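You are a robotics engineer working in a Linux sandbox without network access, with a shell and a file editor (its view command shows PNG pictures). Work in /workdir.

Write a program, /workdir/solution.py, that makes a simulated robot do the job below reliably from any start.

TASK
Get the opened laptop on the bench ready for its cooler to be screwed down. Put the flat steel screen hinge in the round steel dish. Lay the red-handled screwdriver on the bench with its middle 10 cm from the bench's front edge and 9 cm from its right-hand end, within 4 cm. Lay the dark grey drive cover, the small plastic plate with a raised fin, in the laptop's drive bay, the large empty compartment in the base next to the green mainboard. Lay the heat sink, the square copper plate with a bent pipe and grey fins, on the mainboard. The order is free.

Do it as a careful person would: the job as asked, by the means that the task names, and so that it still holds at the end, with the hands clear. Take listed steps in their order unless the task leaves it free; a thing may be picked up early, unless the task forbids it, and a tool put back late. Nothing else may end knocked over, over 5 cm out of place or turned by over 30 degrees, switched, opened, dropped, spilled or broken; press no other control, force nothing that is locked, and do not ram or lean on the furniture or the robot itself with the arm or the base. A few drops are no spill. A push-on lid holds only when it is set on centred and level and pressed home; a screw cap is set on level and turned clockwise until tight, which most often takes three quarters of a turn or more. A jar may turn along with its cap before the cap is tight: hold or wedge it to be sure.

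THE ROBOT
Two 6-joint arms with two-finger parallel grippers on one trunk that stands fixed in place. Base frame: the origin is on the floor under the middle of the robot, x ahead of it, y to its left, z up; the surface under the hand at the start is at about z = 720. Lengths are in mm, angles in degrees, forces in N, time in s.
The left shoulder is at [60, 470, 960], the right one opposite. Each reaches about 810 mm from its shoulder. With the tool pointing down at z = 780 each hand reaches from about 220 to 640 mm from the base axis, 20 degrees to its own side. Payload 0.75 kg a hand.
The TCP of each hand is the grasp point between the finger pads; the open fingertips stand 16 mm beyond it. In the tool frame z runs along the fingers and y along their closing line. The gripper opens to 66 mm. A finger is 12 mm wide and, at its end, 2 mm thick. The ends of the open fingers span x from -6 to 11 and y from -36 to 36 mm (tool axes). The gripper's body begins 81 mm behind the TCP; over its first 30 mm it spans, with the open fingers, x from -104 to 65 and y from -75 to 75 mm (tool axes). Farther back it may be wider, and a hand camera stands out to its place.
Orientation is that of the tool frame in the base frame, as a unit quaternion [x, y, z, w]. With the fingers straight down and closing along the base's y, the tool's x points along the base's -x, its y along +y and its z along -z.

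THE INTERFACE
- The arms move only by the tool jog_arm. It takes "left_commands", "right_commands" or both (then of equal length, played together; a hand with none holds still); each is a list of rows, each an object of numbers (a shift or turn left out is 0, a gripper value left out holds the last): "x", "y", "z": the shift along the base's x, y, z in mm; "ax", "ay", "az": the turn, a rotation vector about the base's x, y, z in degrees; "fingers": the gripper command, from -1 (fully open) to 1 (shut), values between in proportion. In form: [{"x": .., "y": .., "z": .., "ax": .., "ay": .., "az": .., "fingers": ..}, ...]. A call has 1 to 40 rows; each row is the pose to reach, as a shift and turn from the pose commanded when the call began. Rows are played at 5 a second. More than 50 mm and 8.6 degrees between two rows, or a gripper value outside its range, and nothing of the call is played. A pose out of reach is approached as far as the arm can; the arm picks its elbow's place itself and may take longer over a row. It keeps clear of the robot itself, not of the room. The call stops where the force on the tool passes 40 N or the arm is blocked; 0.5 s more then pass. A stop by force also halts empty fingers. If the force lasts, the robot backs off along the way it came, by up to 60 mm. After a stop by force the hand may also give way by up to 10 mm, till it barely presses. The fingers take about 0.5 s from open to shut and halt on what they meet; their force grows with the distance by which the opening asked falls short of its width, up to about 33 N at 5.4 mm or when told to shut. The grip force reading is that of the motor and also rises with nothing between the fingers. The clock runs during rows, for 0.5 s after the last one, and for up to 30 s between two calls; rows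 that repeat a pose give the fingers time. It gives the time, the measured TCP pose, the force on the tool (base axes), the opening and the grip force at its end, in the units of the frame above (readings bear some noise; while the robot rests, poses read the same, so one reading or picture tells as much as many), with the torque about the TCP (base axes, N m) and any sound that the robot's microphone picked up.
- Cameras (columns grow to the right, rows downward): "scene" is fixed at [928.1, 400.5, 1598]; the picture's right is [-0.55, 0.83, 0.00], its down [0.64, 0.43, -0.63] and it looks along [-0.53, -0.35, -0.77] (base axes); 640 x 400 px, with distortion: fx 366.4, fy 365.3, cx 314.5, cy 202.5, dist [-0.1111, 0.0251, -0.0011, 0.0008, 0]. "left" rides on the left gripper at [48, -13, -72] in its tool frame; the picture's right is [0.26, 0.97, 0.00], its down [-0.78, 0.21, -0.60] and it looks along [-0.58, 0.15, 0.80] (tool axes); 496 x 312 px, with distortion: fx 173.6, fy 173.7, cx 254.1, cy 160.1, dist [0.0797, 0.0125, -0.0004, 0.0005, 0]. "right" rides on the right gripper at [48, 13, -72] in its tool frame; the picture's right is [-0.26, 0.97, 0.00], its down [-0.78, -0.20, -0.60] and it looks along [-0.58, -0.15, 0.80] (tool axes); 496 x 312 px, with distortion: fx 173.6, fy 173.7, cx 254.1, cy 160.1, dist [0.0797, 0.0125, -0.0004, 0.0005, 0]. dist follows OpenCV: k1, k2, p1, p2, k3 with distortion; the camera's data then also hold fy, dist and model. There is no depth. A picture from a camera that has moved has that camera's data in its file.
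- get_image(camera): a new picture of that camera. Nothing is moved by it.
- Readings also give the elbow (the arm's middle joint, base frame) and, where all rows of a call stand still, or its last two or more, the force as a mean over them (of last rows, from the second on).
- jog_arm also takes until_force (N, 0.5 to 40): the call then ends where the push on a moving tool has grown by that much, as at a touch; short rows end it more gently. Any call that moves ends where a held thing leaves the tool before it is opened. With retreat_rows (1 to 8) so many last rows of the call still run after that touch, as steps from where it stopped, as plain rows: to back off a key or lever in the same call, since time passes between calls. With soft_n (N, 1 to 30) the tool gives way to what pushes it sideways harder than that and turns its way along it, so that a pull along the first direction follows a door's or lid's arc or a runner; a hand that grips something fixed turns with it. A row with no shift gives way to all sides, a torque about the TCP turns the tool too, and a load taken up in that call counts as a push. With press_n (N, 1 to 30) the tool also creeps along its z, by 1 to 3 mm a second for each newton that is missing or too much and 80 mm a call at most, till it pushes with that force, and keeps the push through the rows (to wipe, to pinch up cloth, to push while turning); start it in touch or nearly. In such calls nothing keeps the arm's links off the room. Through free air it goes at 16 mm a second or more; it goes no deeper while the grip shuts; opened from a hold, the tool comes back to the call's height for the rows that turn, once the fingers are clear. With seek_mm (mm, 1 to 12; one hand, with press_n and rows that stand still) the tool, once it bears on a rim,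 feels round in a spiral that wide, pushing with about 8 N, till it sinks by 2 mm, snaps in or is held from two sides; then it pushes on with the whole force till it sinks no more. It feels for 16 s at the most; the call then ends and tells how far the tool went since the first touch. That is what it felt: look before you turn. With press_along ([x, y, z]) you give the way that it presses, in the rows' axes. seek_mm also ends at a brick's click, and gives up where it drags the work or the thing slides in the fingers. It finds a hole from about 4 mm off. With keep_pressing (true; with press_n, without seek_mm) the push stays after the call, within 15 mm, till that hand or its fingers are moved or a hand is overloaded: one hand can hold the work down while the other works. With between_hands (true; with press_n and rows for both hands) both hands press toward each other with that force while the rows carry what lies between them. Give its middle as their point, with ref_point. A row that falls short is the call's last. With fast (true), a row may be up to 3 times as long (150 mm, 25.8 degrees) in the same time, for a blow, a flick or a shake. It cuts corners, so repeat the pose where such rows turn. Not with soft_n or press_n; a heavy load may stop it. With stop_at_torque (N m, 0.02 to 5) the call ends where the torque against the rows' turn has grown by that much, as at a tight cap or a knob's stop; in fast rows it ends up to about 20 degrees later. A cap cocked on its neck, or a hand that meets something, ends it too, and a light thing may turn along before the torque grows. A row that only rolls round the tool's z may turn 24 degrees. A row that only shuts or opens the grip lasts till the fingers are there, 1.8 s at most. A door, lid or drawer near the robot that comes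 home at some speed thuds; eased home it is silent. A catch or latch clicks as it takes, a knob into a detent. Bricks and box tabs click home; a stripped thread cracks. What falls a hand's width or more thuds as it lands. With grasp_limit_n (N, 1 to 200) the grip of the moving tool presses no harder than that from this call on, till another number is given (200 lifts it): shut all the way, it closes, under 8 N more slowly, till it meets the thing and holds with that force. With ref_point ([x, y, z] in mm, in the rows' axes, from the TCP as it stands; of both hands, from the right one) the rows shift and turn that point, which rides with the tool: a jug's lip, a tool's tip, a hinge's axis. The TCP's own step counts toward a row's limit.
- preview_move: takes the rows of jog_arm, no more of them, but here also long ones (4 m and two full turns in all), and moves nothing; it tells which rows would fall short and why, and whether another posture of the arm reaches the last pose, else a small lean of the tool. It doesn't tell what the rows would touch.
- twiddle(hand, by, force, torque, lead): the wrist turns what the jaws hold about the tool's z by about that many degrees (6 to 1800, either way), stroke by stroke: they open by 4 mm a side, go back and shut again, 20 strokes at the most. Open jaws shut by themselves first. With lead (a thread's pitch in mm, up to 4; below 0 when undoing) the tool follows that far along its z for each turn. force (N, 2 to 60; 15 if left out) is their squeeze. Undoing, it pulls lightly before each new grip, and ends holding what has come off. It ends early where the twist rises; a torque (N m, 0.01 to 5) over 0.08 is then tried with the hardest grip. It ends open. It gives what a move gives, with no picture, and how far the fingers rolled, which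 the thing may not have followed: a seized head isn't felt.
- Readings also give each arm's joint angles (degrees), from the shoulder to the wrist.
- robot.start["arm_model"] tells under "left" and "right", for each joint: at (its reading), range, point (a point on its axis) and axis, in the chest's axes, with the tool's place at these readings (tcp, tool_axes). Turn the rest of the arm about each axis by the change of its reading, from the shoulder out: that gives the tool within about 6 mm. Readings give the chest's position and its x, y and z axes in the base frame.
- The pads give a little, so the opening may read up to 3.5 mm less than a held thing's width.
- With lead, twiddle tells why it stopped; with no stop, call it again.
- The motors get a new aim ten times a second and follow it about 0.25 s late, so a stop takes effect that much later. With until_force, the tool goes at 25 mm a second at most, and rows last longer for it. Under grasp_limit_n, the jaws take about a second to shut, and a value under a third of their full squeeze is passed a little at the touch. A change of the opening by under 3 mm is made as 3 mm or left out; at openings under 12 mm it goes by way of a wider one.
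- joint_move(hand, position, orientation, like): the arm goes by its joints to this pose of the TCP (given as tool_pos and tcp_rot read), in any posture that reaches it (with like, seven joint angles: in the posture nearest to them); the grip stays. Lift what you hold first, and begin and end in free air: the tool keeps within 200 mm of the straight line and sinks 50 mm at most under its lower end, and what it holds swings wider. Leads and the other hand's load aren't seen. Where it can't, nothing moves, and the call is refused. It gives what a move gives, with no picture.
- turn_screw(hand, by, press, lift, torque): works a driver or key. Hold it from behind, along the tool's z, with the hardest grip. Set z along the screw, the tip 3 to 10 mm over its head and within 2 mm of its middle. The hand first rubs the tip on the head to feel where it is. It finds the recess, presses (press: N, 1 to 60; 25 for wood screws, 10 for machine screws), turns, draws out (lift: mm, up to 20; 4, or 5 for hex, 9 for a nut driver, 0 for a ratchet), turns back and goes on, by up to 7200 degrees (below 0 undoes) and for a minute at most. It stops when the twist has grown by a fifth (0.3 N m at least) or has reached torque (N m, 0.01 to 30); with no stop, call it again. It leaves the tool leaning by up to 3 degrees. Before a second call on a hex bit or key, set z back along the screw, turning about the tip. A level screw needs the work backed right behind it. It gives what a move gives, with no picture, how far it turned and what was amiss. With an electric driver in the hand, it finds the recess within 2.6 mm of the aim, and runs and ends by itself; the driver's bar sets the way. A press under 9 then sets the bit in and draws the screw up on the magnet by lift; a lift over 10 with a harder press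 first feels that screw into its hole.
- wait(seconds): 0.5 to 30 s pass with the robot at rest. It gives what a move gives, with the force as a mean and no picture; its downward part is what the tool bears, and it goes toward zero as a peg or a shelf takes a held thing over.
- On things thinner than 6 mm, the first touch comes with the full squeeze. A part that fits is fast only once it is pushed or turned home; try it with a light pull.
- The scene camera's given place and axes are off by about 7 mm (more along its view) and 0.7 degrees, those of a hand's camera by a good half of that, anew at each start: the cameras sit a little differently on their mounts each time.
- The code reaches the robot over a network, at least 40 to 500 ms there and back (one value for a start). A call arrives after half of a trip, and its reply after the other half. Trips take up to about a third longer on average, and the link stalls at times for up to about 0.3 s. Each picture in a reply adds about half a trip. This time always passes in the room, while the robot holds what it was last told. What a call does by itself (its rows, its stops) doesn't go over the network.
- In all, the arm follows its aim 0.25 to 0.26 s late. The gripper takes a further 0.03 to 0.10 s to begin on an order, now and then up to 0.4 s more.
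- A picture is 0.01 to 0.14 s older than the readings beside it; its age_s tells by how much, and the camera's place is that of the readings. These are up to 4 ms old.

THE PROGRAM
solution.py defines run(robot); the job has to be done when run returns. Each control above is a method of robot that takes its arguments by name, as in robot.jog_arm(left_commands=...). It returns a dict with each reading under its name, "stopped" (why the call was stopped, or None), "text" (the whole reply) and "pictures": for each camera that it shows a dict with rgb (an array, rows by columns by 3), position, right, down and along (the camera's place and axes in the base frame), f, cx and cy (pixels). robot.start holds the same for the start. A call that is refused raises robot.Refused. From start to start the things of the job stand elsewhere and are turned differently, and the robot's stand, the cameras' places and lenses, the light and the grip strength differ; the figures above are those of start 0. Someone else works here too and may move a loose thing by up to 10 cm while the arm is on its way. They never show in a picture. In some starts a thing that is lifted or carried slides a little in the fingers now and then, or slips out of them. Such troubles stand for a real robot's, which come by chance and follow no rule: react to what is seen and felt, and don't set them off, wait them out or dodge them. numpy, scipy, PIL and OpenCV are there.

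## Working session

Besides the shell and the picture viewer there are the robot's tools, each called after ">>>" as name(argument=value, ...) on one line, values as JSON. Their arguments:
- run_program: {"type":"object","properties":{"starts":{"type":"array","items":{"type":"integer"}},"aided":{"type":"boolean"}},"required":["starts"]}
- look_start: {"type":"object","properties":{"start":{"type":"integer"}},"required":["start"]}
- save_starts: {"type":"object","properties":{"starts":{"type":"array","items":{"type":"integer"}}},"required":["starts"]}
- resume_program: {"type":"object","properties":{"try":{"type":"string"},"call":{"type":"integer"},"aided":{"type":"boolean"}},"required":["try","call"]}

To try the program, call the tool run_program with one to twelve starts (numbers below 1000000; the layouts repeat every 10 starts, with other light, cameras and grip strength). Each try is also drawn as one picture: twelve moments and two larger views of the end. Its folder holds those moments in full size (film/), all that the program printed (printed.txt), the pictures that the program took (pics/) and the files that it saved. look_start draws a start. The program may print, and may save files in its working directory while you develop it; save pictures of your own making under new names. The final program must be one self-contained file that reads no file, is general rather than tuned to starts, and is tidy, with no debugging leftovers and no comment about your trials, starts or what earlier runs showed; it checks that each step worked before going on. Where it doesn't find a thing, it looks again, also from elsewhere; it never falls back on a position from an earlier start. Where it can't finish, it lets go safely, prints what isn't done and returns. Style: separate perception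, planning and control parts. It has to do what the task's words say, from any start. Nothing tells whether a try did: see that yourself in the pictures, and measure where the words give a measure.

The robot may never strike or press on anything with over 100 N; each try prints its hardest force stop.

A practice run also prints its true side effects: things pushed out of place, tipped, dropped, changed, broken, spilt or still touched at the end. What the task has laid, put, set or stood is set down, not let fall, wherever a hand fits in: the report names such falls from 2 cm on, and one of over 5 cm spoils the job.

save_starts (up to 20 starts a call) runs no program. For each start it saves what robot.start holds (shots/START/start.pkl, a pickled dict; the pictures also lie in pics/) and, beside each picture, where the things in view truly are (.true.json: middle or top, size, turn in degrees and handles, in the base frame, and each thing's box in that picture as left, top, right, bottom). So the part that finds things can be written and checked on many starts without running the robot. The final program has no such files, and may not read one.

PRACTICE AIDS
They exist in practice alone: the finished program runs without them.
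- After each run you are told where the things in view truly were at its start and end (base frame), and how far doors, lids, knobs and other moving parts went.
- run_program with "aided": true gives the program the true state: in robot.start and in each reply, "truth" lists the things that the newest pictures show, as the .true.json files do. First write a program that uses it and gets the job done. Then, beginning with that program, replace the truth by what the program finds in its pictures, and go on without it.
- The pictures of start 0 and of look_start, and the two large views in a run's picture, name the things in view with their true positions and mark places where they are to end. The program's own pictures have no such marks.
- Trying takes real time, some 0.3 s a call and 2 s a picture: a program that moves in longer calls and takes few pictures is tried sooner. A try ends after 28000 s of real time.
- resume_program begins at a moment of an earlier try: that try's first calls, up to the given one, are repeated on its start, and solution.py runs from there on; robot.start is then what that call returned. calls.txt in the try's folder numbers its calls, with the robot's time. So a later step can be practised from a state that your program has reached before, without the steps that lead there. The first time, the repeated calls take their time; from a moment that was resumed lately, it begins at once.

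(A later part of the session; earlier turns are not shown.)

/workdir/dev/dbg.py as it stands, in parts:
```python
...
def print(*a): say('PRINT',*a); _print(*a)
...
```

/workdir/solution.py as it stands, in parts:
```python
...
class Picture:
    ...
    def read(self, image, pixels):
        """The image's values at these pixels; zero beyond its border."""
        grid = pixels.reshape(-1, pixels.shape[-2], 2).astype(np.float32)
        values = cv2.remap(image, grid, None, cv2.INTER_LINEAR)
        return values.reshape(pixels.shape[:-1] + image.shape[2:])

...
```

>>> run_program(starts=[1030,1031,1032,1033,1034,1035,1036,1037,1038,1039])

```text
start 1030: the program ran to its end; ended at 435 s after 199 calls; force stops 0; side effects: none; picture: runs/050_start1030/film.png
truly, at the start (base frame, mm): steel screen hinge middle [365.0, -55.0, 739.0], turned -90.0 degrees; screw dish middle [385.0, -327.0, 741.0], turned 144.0 degrees; red screwdriver middle [584.0, -197.0, 729.0], turned -157.0 degrees; repair bench top [638.0, 384.0, 720.0], turned -90.0 degrees; grey drive cover middle [571.0, 440.0, 733.0], turned -121.0 degrees; laptop drive bay top [433.0, 168.0, 723.0], turned -90.0 degrees; copper heat sink middle [409.0, 367.0, 725.0], turned -66.0 degrees; green mainboard middle [424.0, 18.0, 734.0], turned -90.0 degrees; opened laptop middle [451.0, 70.0, 731.0], turned -90.0 degrees; silver fan rotor middle [532.0, 13.0, 743.0], turned to 0.0 degrees (shut 0.0, open 360.0); silver blower fan middle [538.0, 13.0, 742.0], turned -76.0 degrees; laptop screen lid middle [641.0, 70.0, 835.0], turned to 124.0 degrees (shut 0.0, open 124.0); white antenna wire middle [694.0, 254.0, 721.0]
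truly, at the end (base frame, mm): steel screen hinge middle [400.0, -295.0, 737.0], turned -150.0 degrees; screw dish middle [399.0, -293.0, 741.0], turned 144.0 degrees; red screwdriver middle [370.0, -365.0, 728.0], turned -31.0 degrees; repair bench top [638.0, 384.0, 720.0], turned -90.0 degrees; grey drive cover middle [439.0, 163.0, 735.0], turned -91.0 degrees; laptop drive bay top [433.0, 168.0, 723.0], turned -90.0 degrees; copper heat sink middle [429.0, 1.0, 742.0], turned 47.0 degrees; green mainboard middle [424.0, 18.0, 734.0], turned -90.0 degrees
truly, parts that move: silver fan rotor turns from 0 (shut) to 360 (open) degrees: 0 at the start, 0 to 0 on the way, 0 at the end; laptop screen lid turns from 0 (shut) to 124 (open) degrees: 124 at the start, 124 to 124.3 on the way, 124.3 at the end; mainboard start button slides from 0 (shut) to 1 (open) mm: -0 at the start, -0 to -0 on the way, -0 at the end; grey fan rotor turns from 0 (shut) to 360 (open) degrees: 0 at the start, 0 to 0 on the way, 0 at the end
All four things are at their places.

start 1031: the program ran to its end; ended at 371 s after 211 calls; force stops 0; side effects: none; picture: runs/050_start1031/film.png
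truly, at the start (base frame, mm): steel screen hinge middle [365.0, -55.0, 739.0], turned -90.0 degrees; screw dish middle [383.0, -329.0, 741.0], turned -164.0 degrees; red screwdriver middle [558.0, -172.0, 729.0], turned -38.0 degrees; repair bench top [638.0, 383.0, 720.0], turned -90.0 degrees; grey drive cover middle [567.0, 423.0, 733.0], turned -107.0 degrees; laptop drive bay top [433.0, 168.0, 723.0], turned -90.0 degrees; copper heat sink middle [407.0, 355.0, 725.0], turned 102.0 degrees; green mainboard middle [424.0, 18.0, 734.0], turned -90.0 degrees; opened laptop middle [451.0, 70.0, 731.0], turned -90.0 degrees; laptop screen lid middle [641.0, 69.0, 835.0], turned to 124.0 degrees (shut 0.0, open 124.0); silver fan rotor middle [532.0, 13.0, 743.0], turned to 0.0 degrees (shut 0.0, open 360.0); silver blower fan middle [538.0, 13.0, 742.0], turned -76.0 degrees
truly, at the end (base frame, mm): steel screen hinge middle [393.0, -295.0, 737.0], turned -119.0 degrees; screw dish middle [392.0, -294.0, 741.0], turned -160.0 degrees; red screwdriver middle [364.0, -369.0, 728.0], turned -15.0 degrees; repair bench top [638.0, 383.0, 720.0], turned -90.0 degrees; grey drive cover middle [438.0, 164.0, 735.0], turned -90.0 degrees; laptop drive bay top [433.0, 168.0, 723.0], turned -90.0 degrees; copper heat sink middle [431.0, 3.0, 742.0], turned 47.0 degrees; green mainboard middle [424.0, 18.0, 734.0], turned -90.0 degrees
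truly, parts that move: laptop screen lid turns from 0 (shut) to 124 (open) degrees: 124 at the start, 124 to 124 on the way, 124 at the end; silver fan rotor turns from 0 (shut) to 360 (open) degrees: 0 at the start, 0 to 0 on the way, 0 at the end; mainboard start button slides from 0 (shut) to 1 (open) mm: -0 at the start, -0 to -0 on the way, -0 at the end; grey fan rotor turns from 0 (shut) to 360 (open) degrees: 0 at the start, 0 to 0 on the way, 0 at the end
All four things are at their places.

start 1032: the program ran to its end; ended at 578 s after 248 calls; force stops 0; side effects: none; picture: runs/050_start1032/film.png
truly, at the start (base frame, mm): steel screen hinge middle [315.0, -55.0, 739.0], turned -90.0 degrees; screw dish middle [290.0, -262.0, 741.0], turned 14.0 degrees; red screwdriver middle [585.0, -194.0, 729.0], turned -67.0 degrees; repair bench top [588.0, 383.0, 720.0], turned -90.0 degrees; grey drive cover middle [475.0, 379.0, 733.0], turned 175.0 degrees; laptop drive bay top [383.0, 168.0, 723.0], turned -90.0 degrees; copper heat sink middle [319.0, 482.0, 725.0], turned 45.0 degrees; green mainboard middle [374.0, 18.0, 734.0], turned -90.0 degrees; silver fan rotor middle [482.0, 13.0, 743.0], turned to 0.0 degrees (shut 0.0, open 360.0); silver blower fan middle [488.0, 13.0, 742.0], turned -76.0 degrees; laptop screen lid middle [591.0, 69.0, 835.0], turned to 124.0 degrees (shut 0.0, open 124.0); silver fan lead middle [485.0, 62.0, 745.0]; opened laptop middle [401.0, 70.0, 731.0], turned -90.0 degrees; white ribbon cable middle [582.0, -381.0, 721.0], its own corners [[548.0, -367.0, 720.0], [609.0, -405.0, 720.0], [616.0, -395.0, 720.0], [555.0, -357.0, 720.0]], 100% lying open; white antenna wire middle [644.0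, 254.0, 721.0]
truly, at the end (base frame, mm): steel screen hinge middle [291.0, -260.0, 737.0], turned -120.0 degrees; screw dish middle [290.0, -262.0, 741.0], turned 14.0 degrees; red screwdriver middle [340.0, -352.0, 728.0], turned -137.0 degrees; grey drive cover middle [379.0, 174.0, 735.0], turned 89.0 degrees; laptop drive bay top [383.0, 168.0, 723.0], turned -90.0 degrees; copper heat sink middle [378.0, 7.0, 742.0], turned 48.0 degrees; green mainboard middle [374.0, 18.0, 734.0], turned -90.0 degrees; white ribbon cable middle [582.0, -381.0, 721.0], its own corners [[548.0, -367.0, 720.0], [609.0, -405.0, 720.0], [616.0, -395.0, 720.0], [555.0, -357.0, 720.0]], 100% lying open
truly, parts that move: silver fan rotor turns from 0 (shut) to 360 (open) degrees: 0 at the start, 0 to 0 on the way, 0 at the end; laptop screen lid turns from 0 (shut) to 124 (open) degrees: 124 at the start, 124 to 124.2 on the way, 124.2 at the end; mainboard start button slides from 0 (shut) to 1 (open) mm: -0 at the start, -0 to -0 on the way, -0 at the end; grey fan rotor turns from 0 (shut) to 360 (open) degrees: 0 at the start, 0 to 0 on the way, 0 at the end
screwdriver: the right hand stopped in row 5 (right hand): the held thing left the tool; the commanded pose is now the measured one
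screwdriver: the right hand stopped in row 5 (right hand): the held thing left the tool; the commanded pose is now the measured one
heat sink: the left hand stopped in row 5 (left hand): the held thing left the tool; the commanded pose is now the measured one
All four things are at their places.

start 1033: the program ran to its end; ended at 478 s after 219 calls; force stops 0; side effects: none; picture: runs/050_start1033/film.png
truly, at the start (base frame, mm): steel screen hinge middle [415.0, -55.0, 739.0], turned -90.0 degrees; screw dish middle [464.0, -213.0, 741.0], turned -158.0 degrees; red screwdriver middle [647.0, -194.0, 729.0], turned -173.0 degrees; repair bench top [688.0, 384.0, 720.0], turned -90.0 degrees; grey drive cover middle [609.0, 319.0, 733.0], turned 52.0 degrees; laptop drive bay top [483.0, 168.0, 723.0], turned -90.0 degrees; copper heat sink middle [438.0, 363.0, 725.0], turned -87.0 degrees; green mainboard middle [474.0, 18.0, 734.0], turned -90.0 degrees; silver fan rotor middle [582.0, 13.0, 743.0], turned to 0.0 degrees (shut 0.0, open 360.0); silver blower fan middle [588.0, 13.0, 742.0], turned -76.0 degrees; opened laptop middle [501.0, 70.0, 731.0], turned -90.0 degrees; laptop screen lid middle [691.0, 70.0, 835.0], turned to 124.0 degrees (shut 0.0, open 124.0)
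truly, at the end (base frame, mm): steel screen hinge middle [465.0, -216.0, 737.0], turned -120.0 degrees; screw dish middle [464.0, -213.0, 741.0], turned -158.0 degrees; red screwdriver middle [428.0, -338.0, 728.0], turned 166.0 degrees; repair bench top [688.0, 384.0, 720.0], turned -90.0 degrees; grey drive cover middle [475.0, 173.0, 735.0], turned 89.0 degrees; laptop drive bay top [483.0, 168.0, 723.0], turned -90.0 degrees; copper heat sink middle [478.0, 2.0, 742.0], turned 48.0 degrees; green mainboard middle [474.0, 18.0, 734.0], turned -90.0 degrees
truly, parts that move: silver fan rotor turns from 0 (shut) to 360 (open) degrees: 0 at the start, 0 to 0 on the way, -0 at the end; laptop screen lid turns from 0 (shut) to 124 (open) degrees: 124 at the start, 124 to 124.1 on the way, 124.1 at the end; mainboard start button slides from 0 (shut) to 1 (open) mm: -0 at the start, -0 to -0 on the way, -0 at the end
heat sink: the left hand stopped in row 5 (left hand): the held thing left the tool; the commanded pose is now the measured one
heat sink: the left hand stopped in row 14 (left hand): the held thing left the tool; the commanded pose is now the measured one
All four things are at their places.

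start 1034: the program ran to its end; ended at 308 s after 161 calls; force stops 0; side effects: none; picture: runs/050_start1034/film.png
truly, at the start (base frame, mm): steel screen hinge middle [365.0, -55.0, 739.0], turned -90.0 degrees; screw dish middle [381.0, -199.0, 741.0], turned -94.0 degrees; red screwdriver middle [577.0, -259.0, 729.0], turned 95.0 degrees; repair bench top [638.0, 383.0, 720.0], turned -90.0 degrees; grey drive cover middle [559.0, 309.0, 733.0], turned -88.0 degrees; laptop drive bay top [433.0, 168.0, 723.0], turned -90.0 degrees; copper heat sink middle [383.0, 446.0, 725.0], turned 2.0 degrees; green mainboard middle [424.0, 18.0, 734.0], turned -90.0 degrees; opened laptop middle [451.0, 70.0, 731.0], turned -90.0 degrees; silver fan rotor middle [532.0, 13.0, 743.0], turned to 0.0 degrees (shut 0.0, open 360.0); silver blower fan middle [538.0, 13.0, 742.0], turned -76.0 degrees; laptop screen lid middle [641.0, 69.0, 835.0], turned to 124.0 degrees (shut 0.0, open 124.0)
truly, at the end (base frame, mm): steel screen hinge middle [381.0, -202.0, 737.0], turned -119.0 degrees; screw dish middle [381.0, -199.0, 741.0], turned -94.0 degrees; red screwdriver middle [374.0, -347.0, 728.0], turned 153.0 degrees; grey drive cover middle [445.0, 165.0, 735.0], turned -89.0 degrees; laptop drive bay top [433.0, 168.0, 723.0], turned -90.0 degrees; copper heat sink middle [424.0, 5.0, 742.0], turned 47.0 degrees; green mainboard middle [423.0, 17.0, 734.0], turned -90.0 degrees
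truly, parts that move: silver fan rotor turns from 0 (shut) to 360 (open) degrees: 0 at the start, 0 to 0 on the way, 0 at the end; laptop screen lid turns from 0 (shut) to 124 (open) degrees: 124 at the start, 124 to 124.1 on the way, 124.1 at the end; mainboard start button slides from 0 (shut) to 1 (open) mm: -0 at the start, -0 to -0 on the way, -0 at the end; grey fan rotor turns from 0 (shut) to 360 (open) degrees: 0 at the start, 0 to 0 on the way, 0 at the end
All four things are at their places.

start 1035: the program ran to its end; ended at 326 s after 171 calls; force stops 0; side effects: none; picture: runs/050_start1035/film.png
truly, at the start (base frame, mm): steel screen hinge middle [415.0, -5.0, 739.0], turned -90.0 degrees; screw dish middle [395.0, -149.0, 741.0], turned 9.0 degrees; red screwdriver middle [612.0, -137.0, 729.0], turned -108.0 degrees; repair bench top [688.0, 434.0, 720.0], turned -90.0 degrees; grey drive cover middle [569.0, 501.0, 733.0], turned -176.0 degrees; laptop drive bay top [483.0, 218.0, 723.0], turned -90.0 degrees; copper heat sink middle [434.0, 377.0, 725.0], turned 1.0 degrees; green mainboard middle [474.0, 68.0, 734.0], turned -90.0 degrees; opened laptop middle [501.0, 120.0, 731.0], turned -90.0 degrees; laptop screen lid middle [691.0, 120.0, 835.0], turned to 124.0 degrees (shut 0.0, open 124.0); silver fan rotor middle [582.0, 63.0, 743.0], turned to 0.0 degrees (shut 0.0, open 360.0); silver blower fan middle [588.0, 63.0, 742.0], turned -76.0 degrees
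truly, at the end (base frame, mm): steel screen hinge middle [394.0, -150.0, 737.0], turned -120.0 degrees; screw dish middle [395.0, -149.0, 741.0], turned 9.0 degrees; red screwdriver middle [423.0, -300.0, 728.0], turned -43.0 degrees; repair bench top [688.0, 434.0, 720.0], turned -90.0 degrees; grey drive cover middle [472.0, 225.0, 735.0], turned 89.0 degrees; laptop drive bay top [483.0, 218.0, 723.0], turned -90.0 degrees; copper heat sink middle [478.0, 51.0, 743.0], turned 47.0 degrees; green mainboard middle [474.0, 68.0, 734.0], turned -90.0 degrees
truly, parts that move: laptop screen lid turns from 0 (shut) to 124 (open) degrees: 124 at the start, 124 to 124.1 on the way, 124.1 at the end; silver fan rotor turns from 0 (shut) to 360 (open) degrees: 0 at the start, 0 to 0 on the way, 0 at the end; mainboard start button slides from 0 (shut) to 1 (open) mm: -0 at the start, -0 to -0 on the way, -0 at the end; grey fan rotor turns from 0 (shut) to 360 (open) degrees: 0 at the start, 0 to 0 on the way, 0 at the end
All four things are at their places.

start 1036: the program ran to its end; ended at 386 s after 172 calls; force stops 0; side effects: none; picture: runs/050_start1036/film.png
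truly, at the start (base frame, mm): steel screen hinge middle [415.0, -5.0, 739.0], turned -90.0 degrees; screw dish middle [379.0, -138.0, 741.0], turned 1.0 degrees; red screwdriver middle [625.0, -137.0, 729.0], turned -131.0 degrees; repair bench top [688.0, 433.0, 720.0], turned -90.0 degrees; grey drive cover middle [595.0, 478.0, 733.0], turned 111.0 degrees; laptop drive bay top [483.0, 218.0, 723.0], turned -90.0 degrees; copper heat sink middle [389.0, 477.0, 725.0], turned -77.0 degrees; green mainboard middle [474.0, 68.0, 734.0], turned -90.0 degrees; opened laptop middle [501.0, 120.0, 731.0], turned -90.0 degrees; silver fan rotor middle [582.0, 63.0, 743.0], turned to 0.0 degrees (shut 0.0, open 360.0); silver blower fan middle [588.0, 63.0, 742.0], turned -76.0 degrees; laptop screen lid middle [691.0, 119.0, 835.0], turned to 124.0 degrees (shut 0.0, open 124.0)
truly, at the end (base frame, mm): steel screen hinge middle [382.0, -134.0, 737.0], turned -121.0 degrees; screw dish middle [379.0, -138.0, 741.0], turned 1.0 degrees; red screwdriver middle [424.0, -297.0, 728.0], turned -90.0 degrees; repair bench top [688.0, 433.0, 720.0], turned -90.0 degrees; grey drive cover middle [474.0, 221.0, 735.0], turned 90.0 degrees; laptop drive bay top [483.0, 218.0, 723.0], turned -90.0 degrees; copper heat sink middle [478.0, 53.0, 742.0], turned 48.0 degrees; green mainboard middle [474.0, 67.0, 734.0], turned -90.0 degrees
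truly, parts that move: silver fan rotor turns from 0 (shut) to 360 (open) degrees: 0 at the start, 0 to 0 on the way, 0 at the end; laptop screen lid turns from 0 (shut) to 124 (open) degrees: 124 at the start, 124 to 124.2 on the way, 124.2 at the end; mainboard start button slides from 0 (shut) to 1 (open) mm: -0 at the start, -0 to -0 on the way, -0 at the end; grey fan rotor turns from 0 (shut) to 360 (open) degrees: 0 at the start, 0 to 0 on the way, 0 at the end
All four things are at their places.

start 1037: the program ran to its end; ended at 418 s after 201 calls; force stops 0; side effects: none; picture: runs/050_start1037/film.png
truly, at the start (base frame, mm): steel screen hinge middle [415.0, -55.0, 739.0], turned -90.0 degrees; screw dish middle [451.0, -325.0, 741.0], turned 168.0 degrees; red screwdriver middle [620.0, -251.0, 729.0], turned 64.0 degrees; repair bench top [688.0, 383.0, 720.0], turned -90.0 degrees; grey drive cover middle [617.0, 388.0, 733.0], turned -137.0 degrees; laptop drive bay top [483.0, 168.0, 723.0], turned -90.0 degrees; copper heat sink middle [400.0, 407.0, 725.0], turned -62.0 degrees; green mainboard middle [474.0, 18.0, 734.0], turned -90.0 degrees; silver fan rotor middle [582.0, 13.0, 743.0], turned to 0.0 degrees (shut 0.0, open 360.0); silver blower fan middle [588.0, 13.0, 742.0], turned -76.0 degrees; opened laptop middle [501.0, 70.0, 731.0], turned -90.0 degrees
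truly, at the end (base frame, mm): steel screen hinge middle [458.0, -304.0, 737.0], turned -150.0 degrees; screw dish middle [459.0, -302.0, 741.0], turned 170.0 degrees; red screwdriver middle [417.0, -367.0, 728.0], turned 163.0 degrees; repair bench top [688.0, 383.0, 720.0], turned -90.0 degrees; grey drive cover middle [492.0, 168.0, 735.0], turned -90.0 degrees; laptop drive bay top [483.0, 168.0, 723.0], turned -90.0 degrees; copper heat sink middle [476.0, 3.0, 742.0], turned 47.0 degrees; green mainboard middle [474.0, 18.0, 734.0], turned -90.0 degrees
truly, parts that move: silver fan rotor turns from 0 (shut) to 360 (open) degrees: 0 at the start, 0 to 0 on the way, 0 at the end; laptop screen lid turns from 0 (shut) to 124 (open) degrees: 124 at the start, 124 to 124 on the way, 124 at the end; mainboard start button slides from 0 (shut) to 1 (open) mm: -0 at the start, -0 to -0 on the way, -0 at the end
All four things are at their places.

start 1038: the program ran to its end; ended at 337 s after 164 calls; force stops 0; side effects: none; picture: runs/050_start1038/film.png
truly, at the start (base frame, mm): steel screen hinge middle [365.0, -5.0, 739.0], turned -90.0 degrees; screw dish middle [377.0, -192.0, 741.0], turned -93.0 degrees; red screwdriver middle [538.0, -124.0, 729.0], turned -38.0 degrees; repair bench top [638.0, 433.0, 720.0], turned -90.0 degrees; grey drive cover middle [469.0, 505.0, 733.0], turned -148.0 degrees; laptop drive bay top [433.0, 218.0, 723.0], turned -90.0 degrees; copper heat sink middle [416.0, 371.0, 725.0], turned -90.0 degrees; green mainboard middle [424.0, 68.0, 734.0], turned -90.0 degrees; silver fan rotor middle [532.0, 63.0, 743.0], turned to 0.0 degrees (shut 0.0, open 360.0); silver blower fan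 middle [538.0, 63.0, 742.0], turned -76.0 degrees; opened laptop middle [451.0, 120.0, 731.0], turned -90.0 degrees; laptop screen lid middle [641.0, 119.0, 835.0], turned to 124.0 degrees (shut 0.0, open 124.0); white ribbon cable middle [632.0, -331.0, 721.0], its own corners [[598.0, -317.0, 720.0], [659.0, -355.0, 720.0], [666.0, -345.0, 720.0], [605.0, -307.0, 720.0]], 100% lying open
truly, at the end (base frame, mm): steel screen hinge middle [378.0, -193.0, 737.0], turned -120.0 degrees; screw dish middle [377.0, -192.0, 741.0], turned -93.0 degrees; red screwdriver middle [372.0, -303.0, 728.0], turned -13.0 degrees; repair bench top [638.0, 433.0, 720.0], turned -90.0 degrees; grey drive cover middle [440.0, 214.0, 735.0], turned -91.0 degrees; laptop drive bay top [433.0, 218.0, 723.0], turned -90.0 degrees; copper heat sink middle [428.0, 54.0, 742.0], turned 49.0 degrees; green mainboard middle [424.0, 68.0, 734.0], turned -90.0 degrees
truly, parts that move: silver fan rotor turns from 0 (shut) to 360 (open) degrees: 0 at the start, 0 to 0 on the way, 0 at the end; laptop screen lid turns from 0 (shut) to 124 (open) degrees: 124 at the start, 124 to 124.2 on the way, 124.2 at the end; mainboard start button slides from 0 (shut) to 1 (open) mm: -0 at the start, -0 to -0 on the way, -0 at the end
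All four things are at their places.

start 1039: the program ran to its end; ended at 356 s after 166 calls; force stops 0; side effects: none; picture: runs/050_start1039/film.png
truly, at the start (base frame, mm): steel screen hinge middle [365.0, 45.0, 739.0], turned -90.0 degrees; screw dish middle [356.0, -136.0, 741.0], turned -56.0 degrees; red screwdriver middle [591.0, -138.0, 729.0], turned 167.0 degrees; grey drive cover middle [548.0, 425.0, 733.0], turned -7.0 degrees; laptop drive bay top [433.0, 268.0, 723.0], turned -90.0 degrees; copper heat sink middle [402.0, 551.0, 725.0], turned -86.0 degrees; green mainboard middle [424.0, 118.0, 734.0], turned -90.0 degrees; opened laptop middle [451.0, 170.0, 731.0], turned -90.0 degrees; laptop screen lid middle [641.0, 169.0, 835.0], turned to 124.0 degrees (shut 0.0, open 124.0); silver fan rotor middle [532.0, 113.0, 743.0], turned to 0.0 degrees (shut 0.0, open 360.0); silver blower fan middle [538.0, 113.0, 742.0], turned -76.0 degrees; white antenna wire middle [694.0, 354.0, 721.0]
truly, at the end (base frame, mm): steel screen hinge middle [358.0, -134.0, 737.0], turned -121.0 degrees; screw dish middle [356.0, -136.0, 741.0], turned -56.0 degrees; red screwdriver middle [375.0, -244.0, 728.0], turned -15.0 degrees; grey drive cover middle [439.0, 264.0, 735.0], turned -90.0 degrees; laptop drive bay top [433.0, 268.0, 723.0], turned -90.0 degrees; copper heat sink middle [426.0, 102.0, 742.0], turned 48.0 degrees; green mainboard middle [424.0, 118.0, 734.0], turned -90.0 degrees
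truly, parts that move: laptop screen lid turns from 0 (shut) to 124 (open) degrees: 124 at the start, 124 to 124 on the way, 124 at the end; silver fan rotor turns from 0 (shut) to 360 (open) degrees: 0 at the start, 0 to 0 on the way, 0 at the end; mainboard start button slides from 0 (shut) to 1 (open) mm: -0 at the start, -0 to -0 on the way, -0 at the end
All four things are at their places.
```

```bash
cd /workdir/dev; cmp ../solution.py final_v33.py && echo "solution.py == final_v33.py"; python3 - <<'EOF'
import numpy as np, glob, cv2
# start: laptop, screwdriver end, dish start(+yaw), dish end(+yaw), hinge end  (from the reports of runs 048 and 050)
D={
1020:((451,70),(361,-362),(385,-327,144),(406,-310,138),(406,-310)),
1021:((451,70),(368,-368),(383,-329,-164),(410,-302,-170),(409,-302)),
1022:((401,70),(333,-364),(290,-262,14),(290,-262,14),(290,-261)),
1023:((501,70),(420,-350),(464,-213,-158),(465,-217,-150),(465,-220)),
1024:((451,70),(370,-352),(381,-199,-94),(381,-199,-94),(379,-199)),
1025:((501,120),(427,-298),(395,-149,9),(395,-149,9),(395,-148)),
1026:((501,120),(420,-296),(379,-138,1),(379,-138,1),(383,-138)),
1027:((501,70),(412,-362),(451,-325,168),(456,-308,165),(458,-305)),
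1028:((451,120),(379,-293),(377,-192,-93),(377,-192,-93),(378,-194)),
1029:((451,170),(376,-241),(356,-136,-56),(356,-136,-56),(356,-137)),
1030:((451,70),(370,-365),(385,-327,144),(399,-293,144),(400,-295)),
1031:((451,70),(364,-369),(383,-329,-164),(392,-294,-160),(393,-295)),
1032:((401,70),(340,-352),(290,-262,14),(290,-262,14),(291,-260)),
1033:((501,70),(428,-338),(464,-213,-158),(464,-213,-158),(465,-216)),
1034:((451,70),(374,-347),(381,-199,-94),(381,-199,-94),(381,-202)),
1035:((501,120),(423,-300),(395,-149,9),(395,-149,9),(394,-150)),
1036:((501,120),(424,-297),(379,-138,1),(379,-138,1),(382,-134)),
1037:((501,70),(417,-367),(451,-325,168),(459,-302,170),(458,-304)),
1038:((451,120),(372,-303),(377,-192,-93),(377,-192,-93),(378,-193)),
1039:((451,170),(375,-244),(356,-136,-56),(356,-136,-56),(358,-134))}
n=np.linalg.norm
for s,(l,sd,d0,d1,h) in D.items():
    pr=open(glob.glob(f'/workdir/runs/*_start{s}/printed.txt')[-1]).read()
    print(s,'screwdriver off %.0f'%n(np.subtract(sd,np.add(l,(-71,-420)))),'dish moved %.0f turned %d'%(n(np.subtract(d1[:2],d0[:2])),d1[2]-d0[2]),'hinge off %.0f'%n(np.subtract(h,d1[:2])),'slips',pr.count('left the tool'))
tiles=[]
for s in range(1030,1040):
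    im=cv2.imread(f'/workdir/runs/050_start{s}/film.png')[400:600,960:1280]
    im=cv2.resize(im,(512,320),interpolation=cv2.INTER_CUBIC); cv2.putText(im,str(s),(430,22),0,0.7,(0,255,255),2); tiles.append(im)
tiles+= [np.zeros_like(tiles[0])]*2
cv2.imwrite('ends050.png',np.vstack([np.hstack(tiles[i:i+3]) for i in range(0,12,3)]))
EOF
ls ../runs/050_start1032/film
```

```text
solution.py == final_v33.py
1020 screwdriver off 22 dish moved 27 turned -6 hinge off 0 slips 0
1021 screwdriver off 22 dish moved 38 turned -6 hinge off 1 slips 1
1022 screwdriver off 14 dish moved 0 turned 0 hinge off 1 slips 0
1023 screwdriver off 10 dish moved 4 turned 8 hinge off 3 slips 0
1024 screwdriver off 10 dish moved 0 turned 0 hinge off 2 slips 0
1025 screwdriver off 4 dish moved 0 turned 0 hinge off 1 slips 0
1026 screwdriver off 11 dish moved 0 turned 0 hinge off 4 slips 0
1027 screwdriver off 22 dish moved 18 turned -3 hinge off 4 slips 0
1028 screwdriver off 7 dish moved 0 turned 0 hinge off 2 slips 1
1029 screwdriver off 10 dish moved 0 turned 0 hinge off 1 slips 0
1030 screwdriver off 18 dish moved 37 turned 0 hinge off 2 slips 0
1031 screwdriver off 25 dish moved 36 turned 4 hinge off 1 slips 0
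1032 screwdriver off 10 dish moved 0 turned 0 hinge off 2 slips 3
1033 screwdriver off 12 dish moved 0 turned 0 hinge off 3 slips 2
1034 screwdriver off 7 dish moved 0 turned 0 hinge off 3 slips 0
1035 screwdriver off 7 dish moved 0 turned 0 hinge off 1 slips 0
1036 screwdriver off 7 dish moved 0 turned 0 hinge off 5 slips 0
1037 screwdriver off 21 dish moved 24 turned 2 hinge off 2 slips 0
1038 screwdriver off 9 dish moved 0 turned 0 hinge off 1 slips 0
1039 screwdriver off 8 dish moved 0 turned 0 hinge off 3 slips 0
00_0s.png
01_14s.png
02_38s.png
03_68s.png
04_100s.png
05_159s.png
06_189s.png
07_242s.png
08_311s.png
09_383s.png
10_477s.png
11_578s.png
```

View /workdir/runs/050_start1032/film.png

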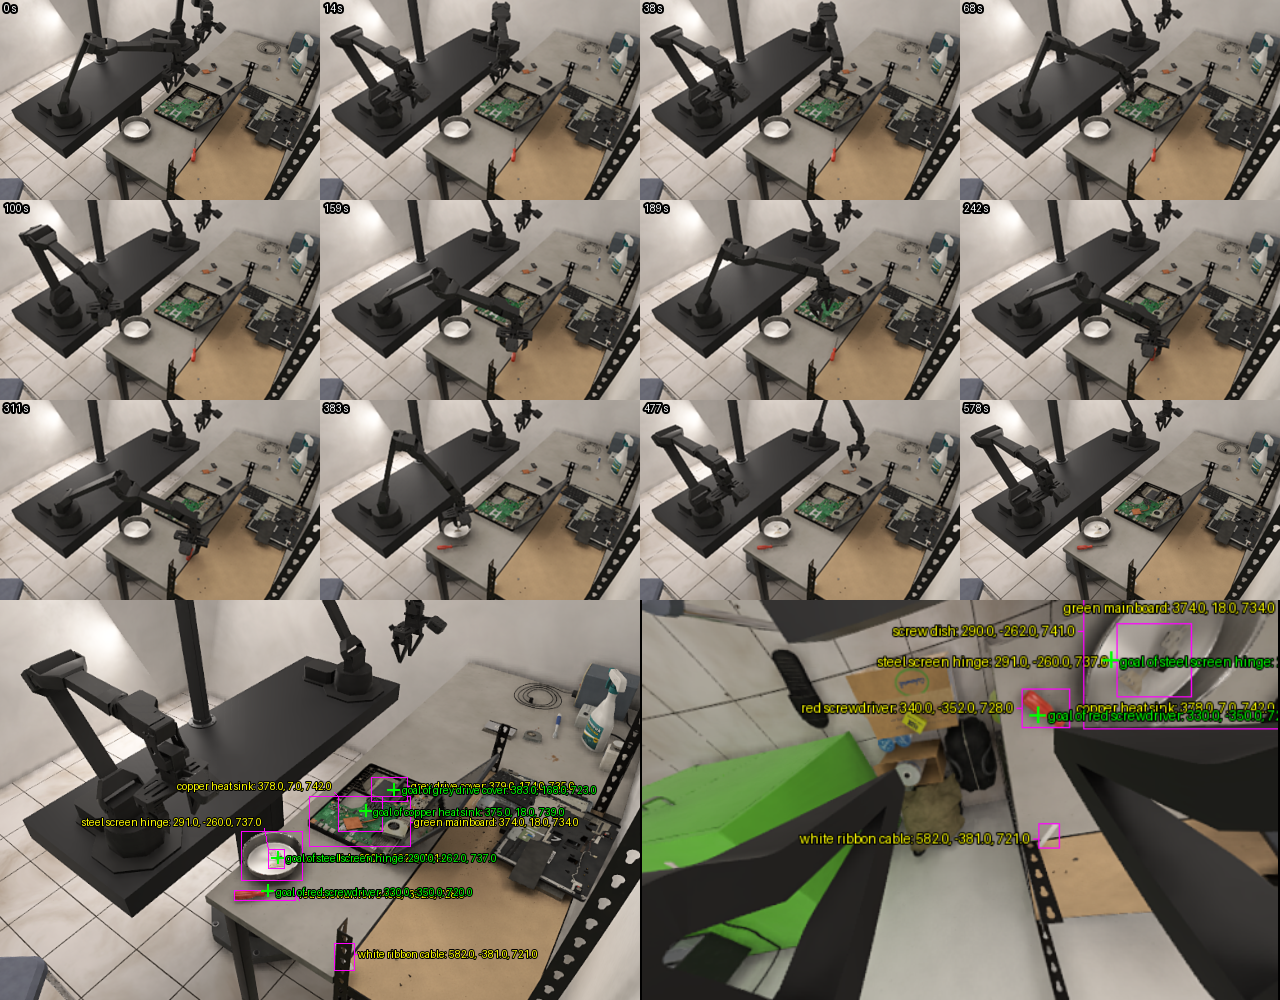

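View /workdir/dev/ends050.png

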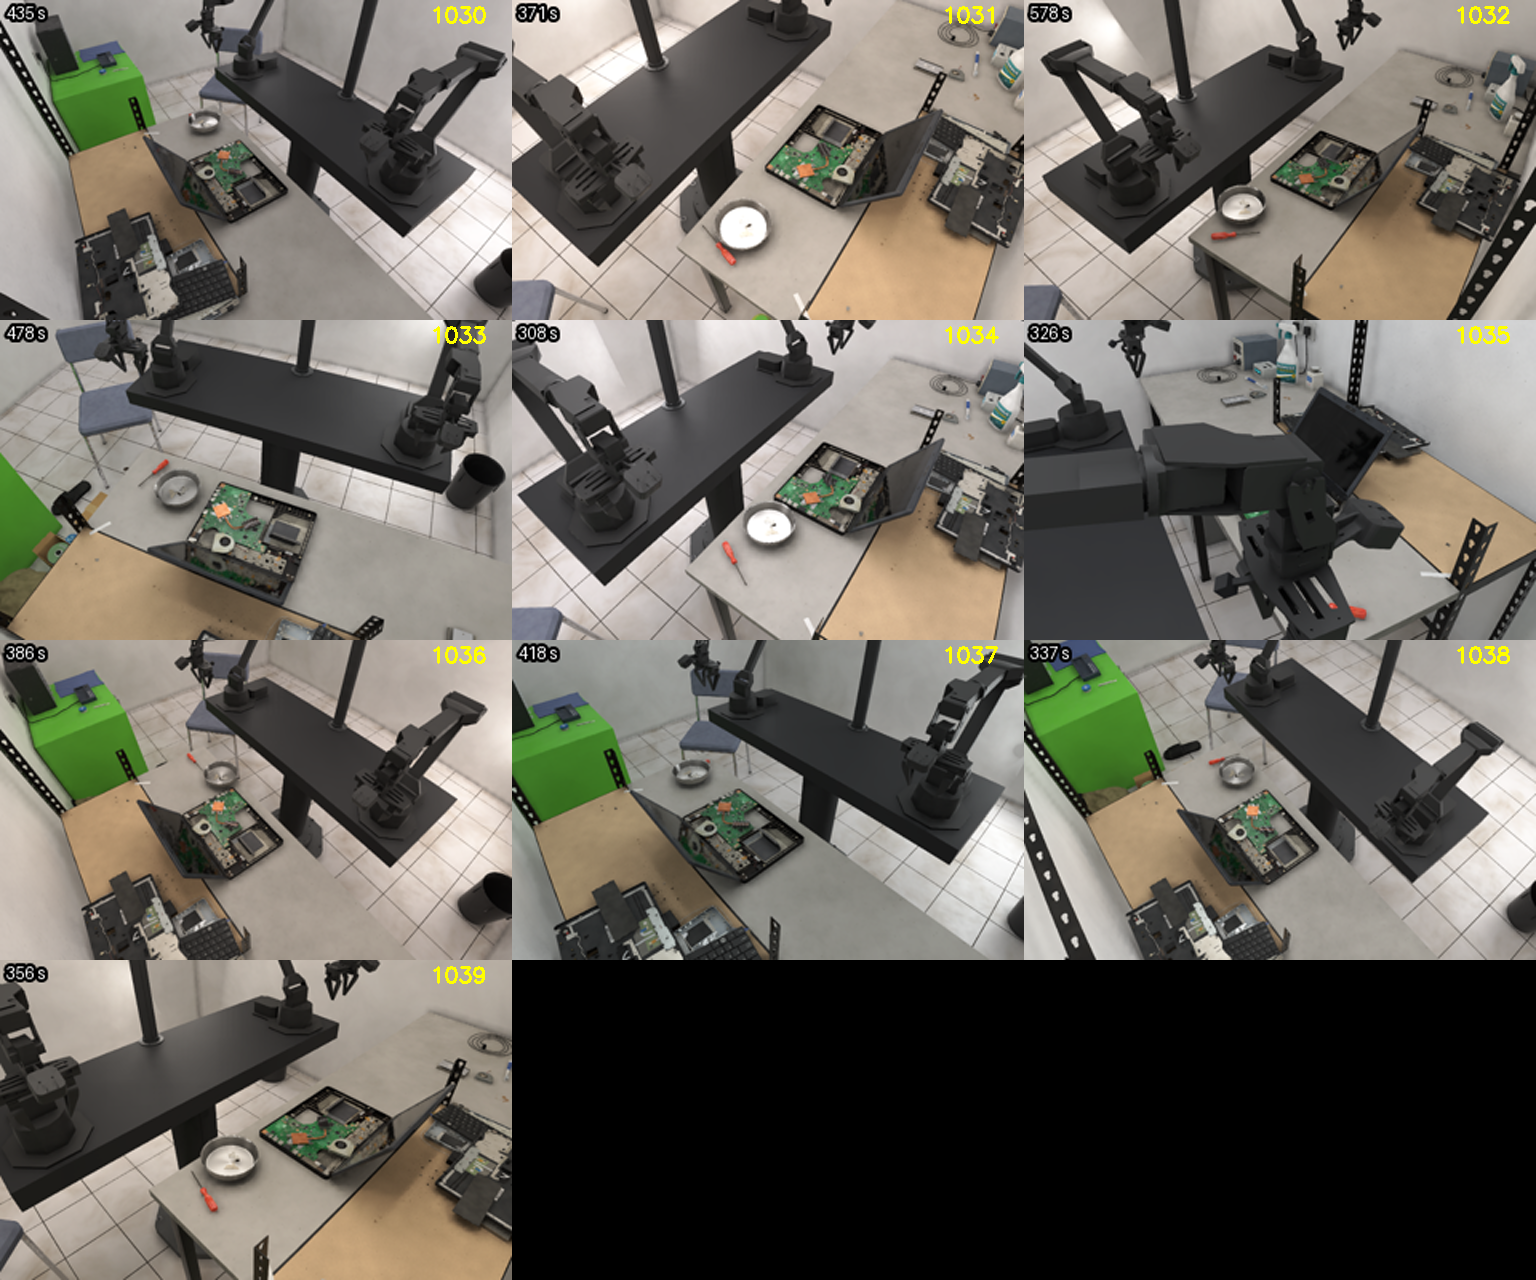

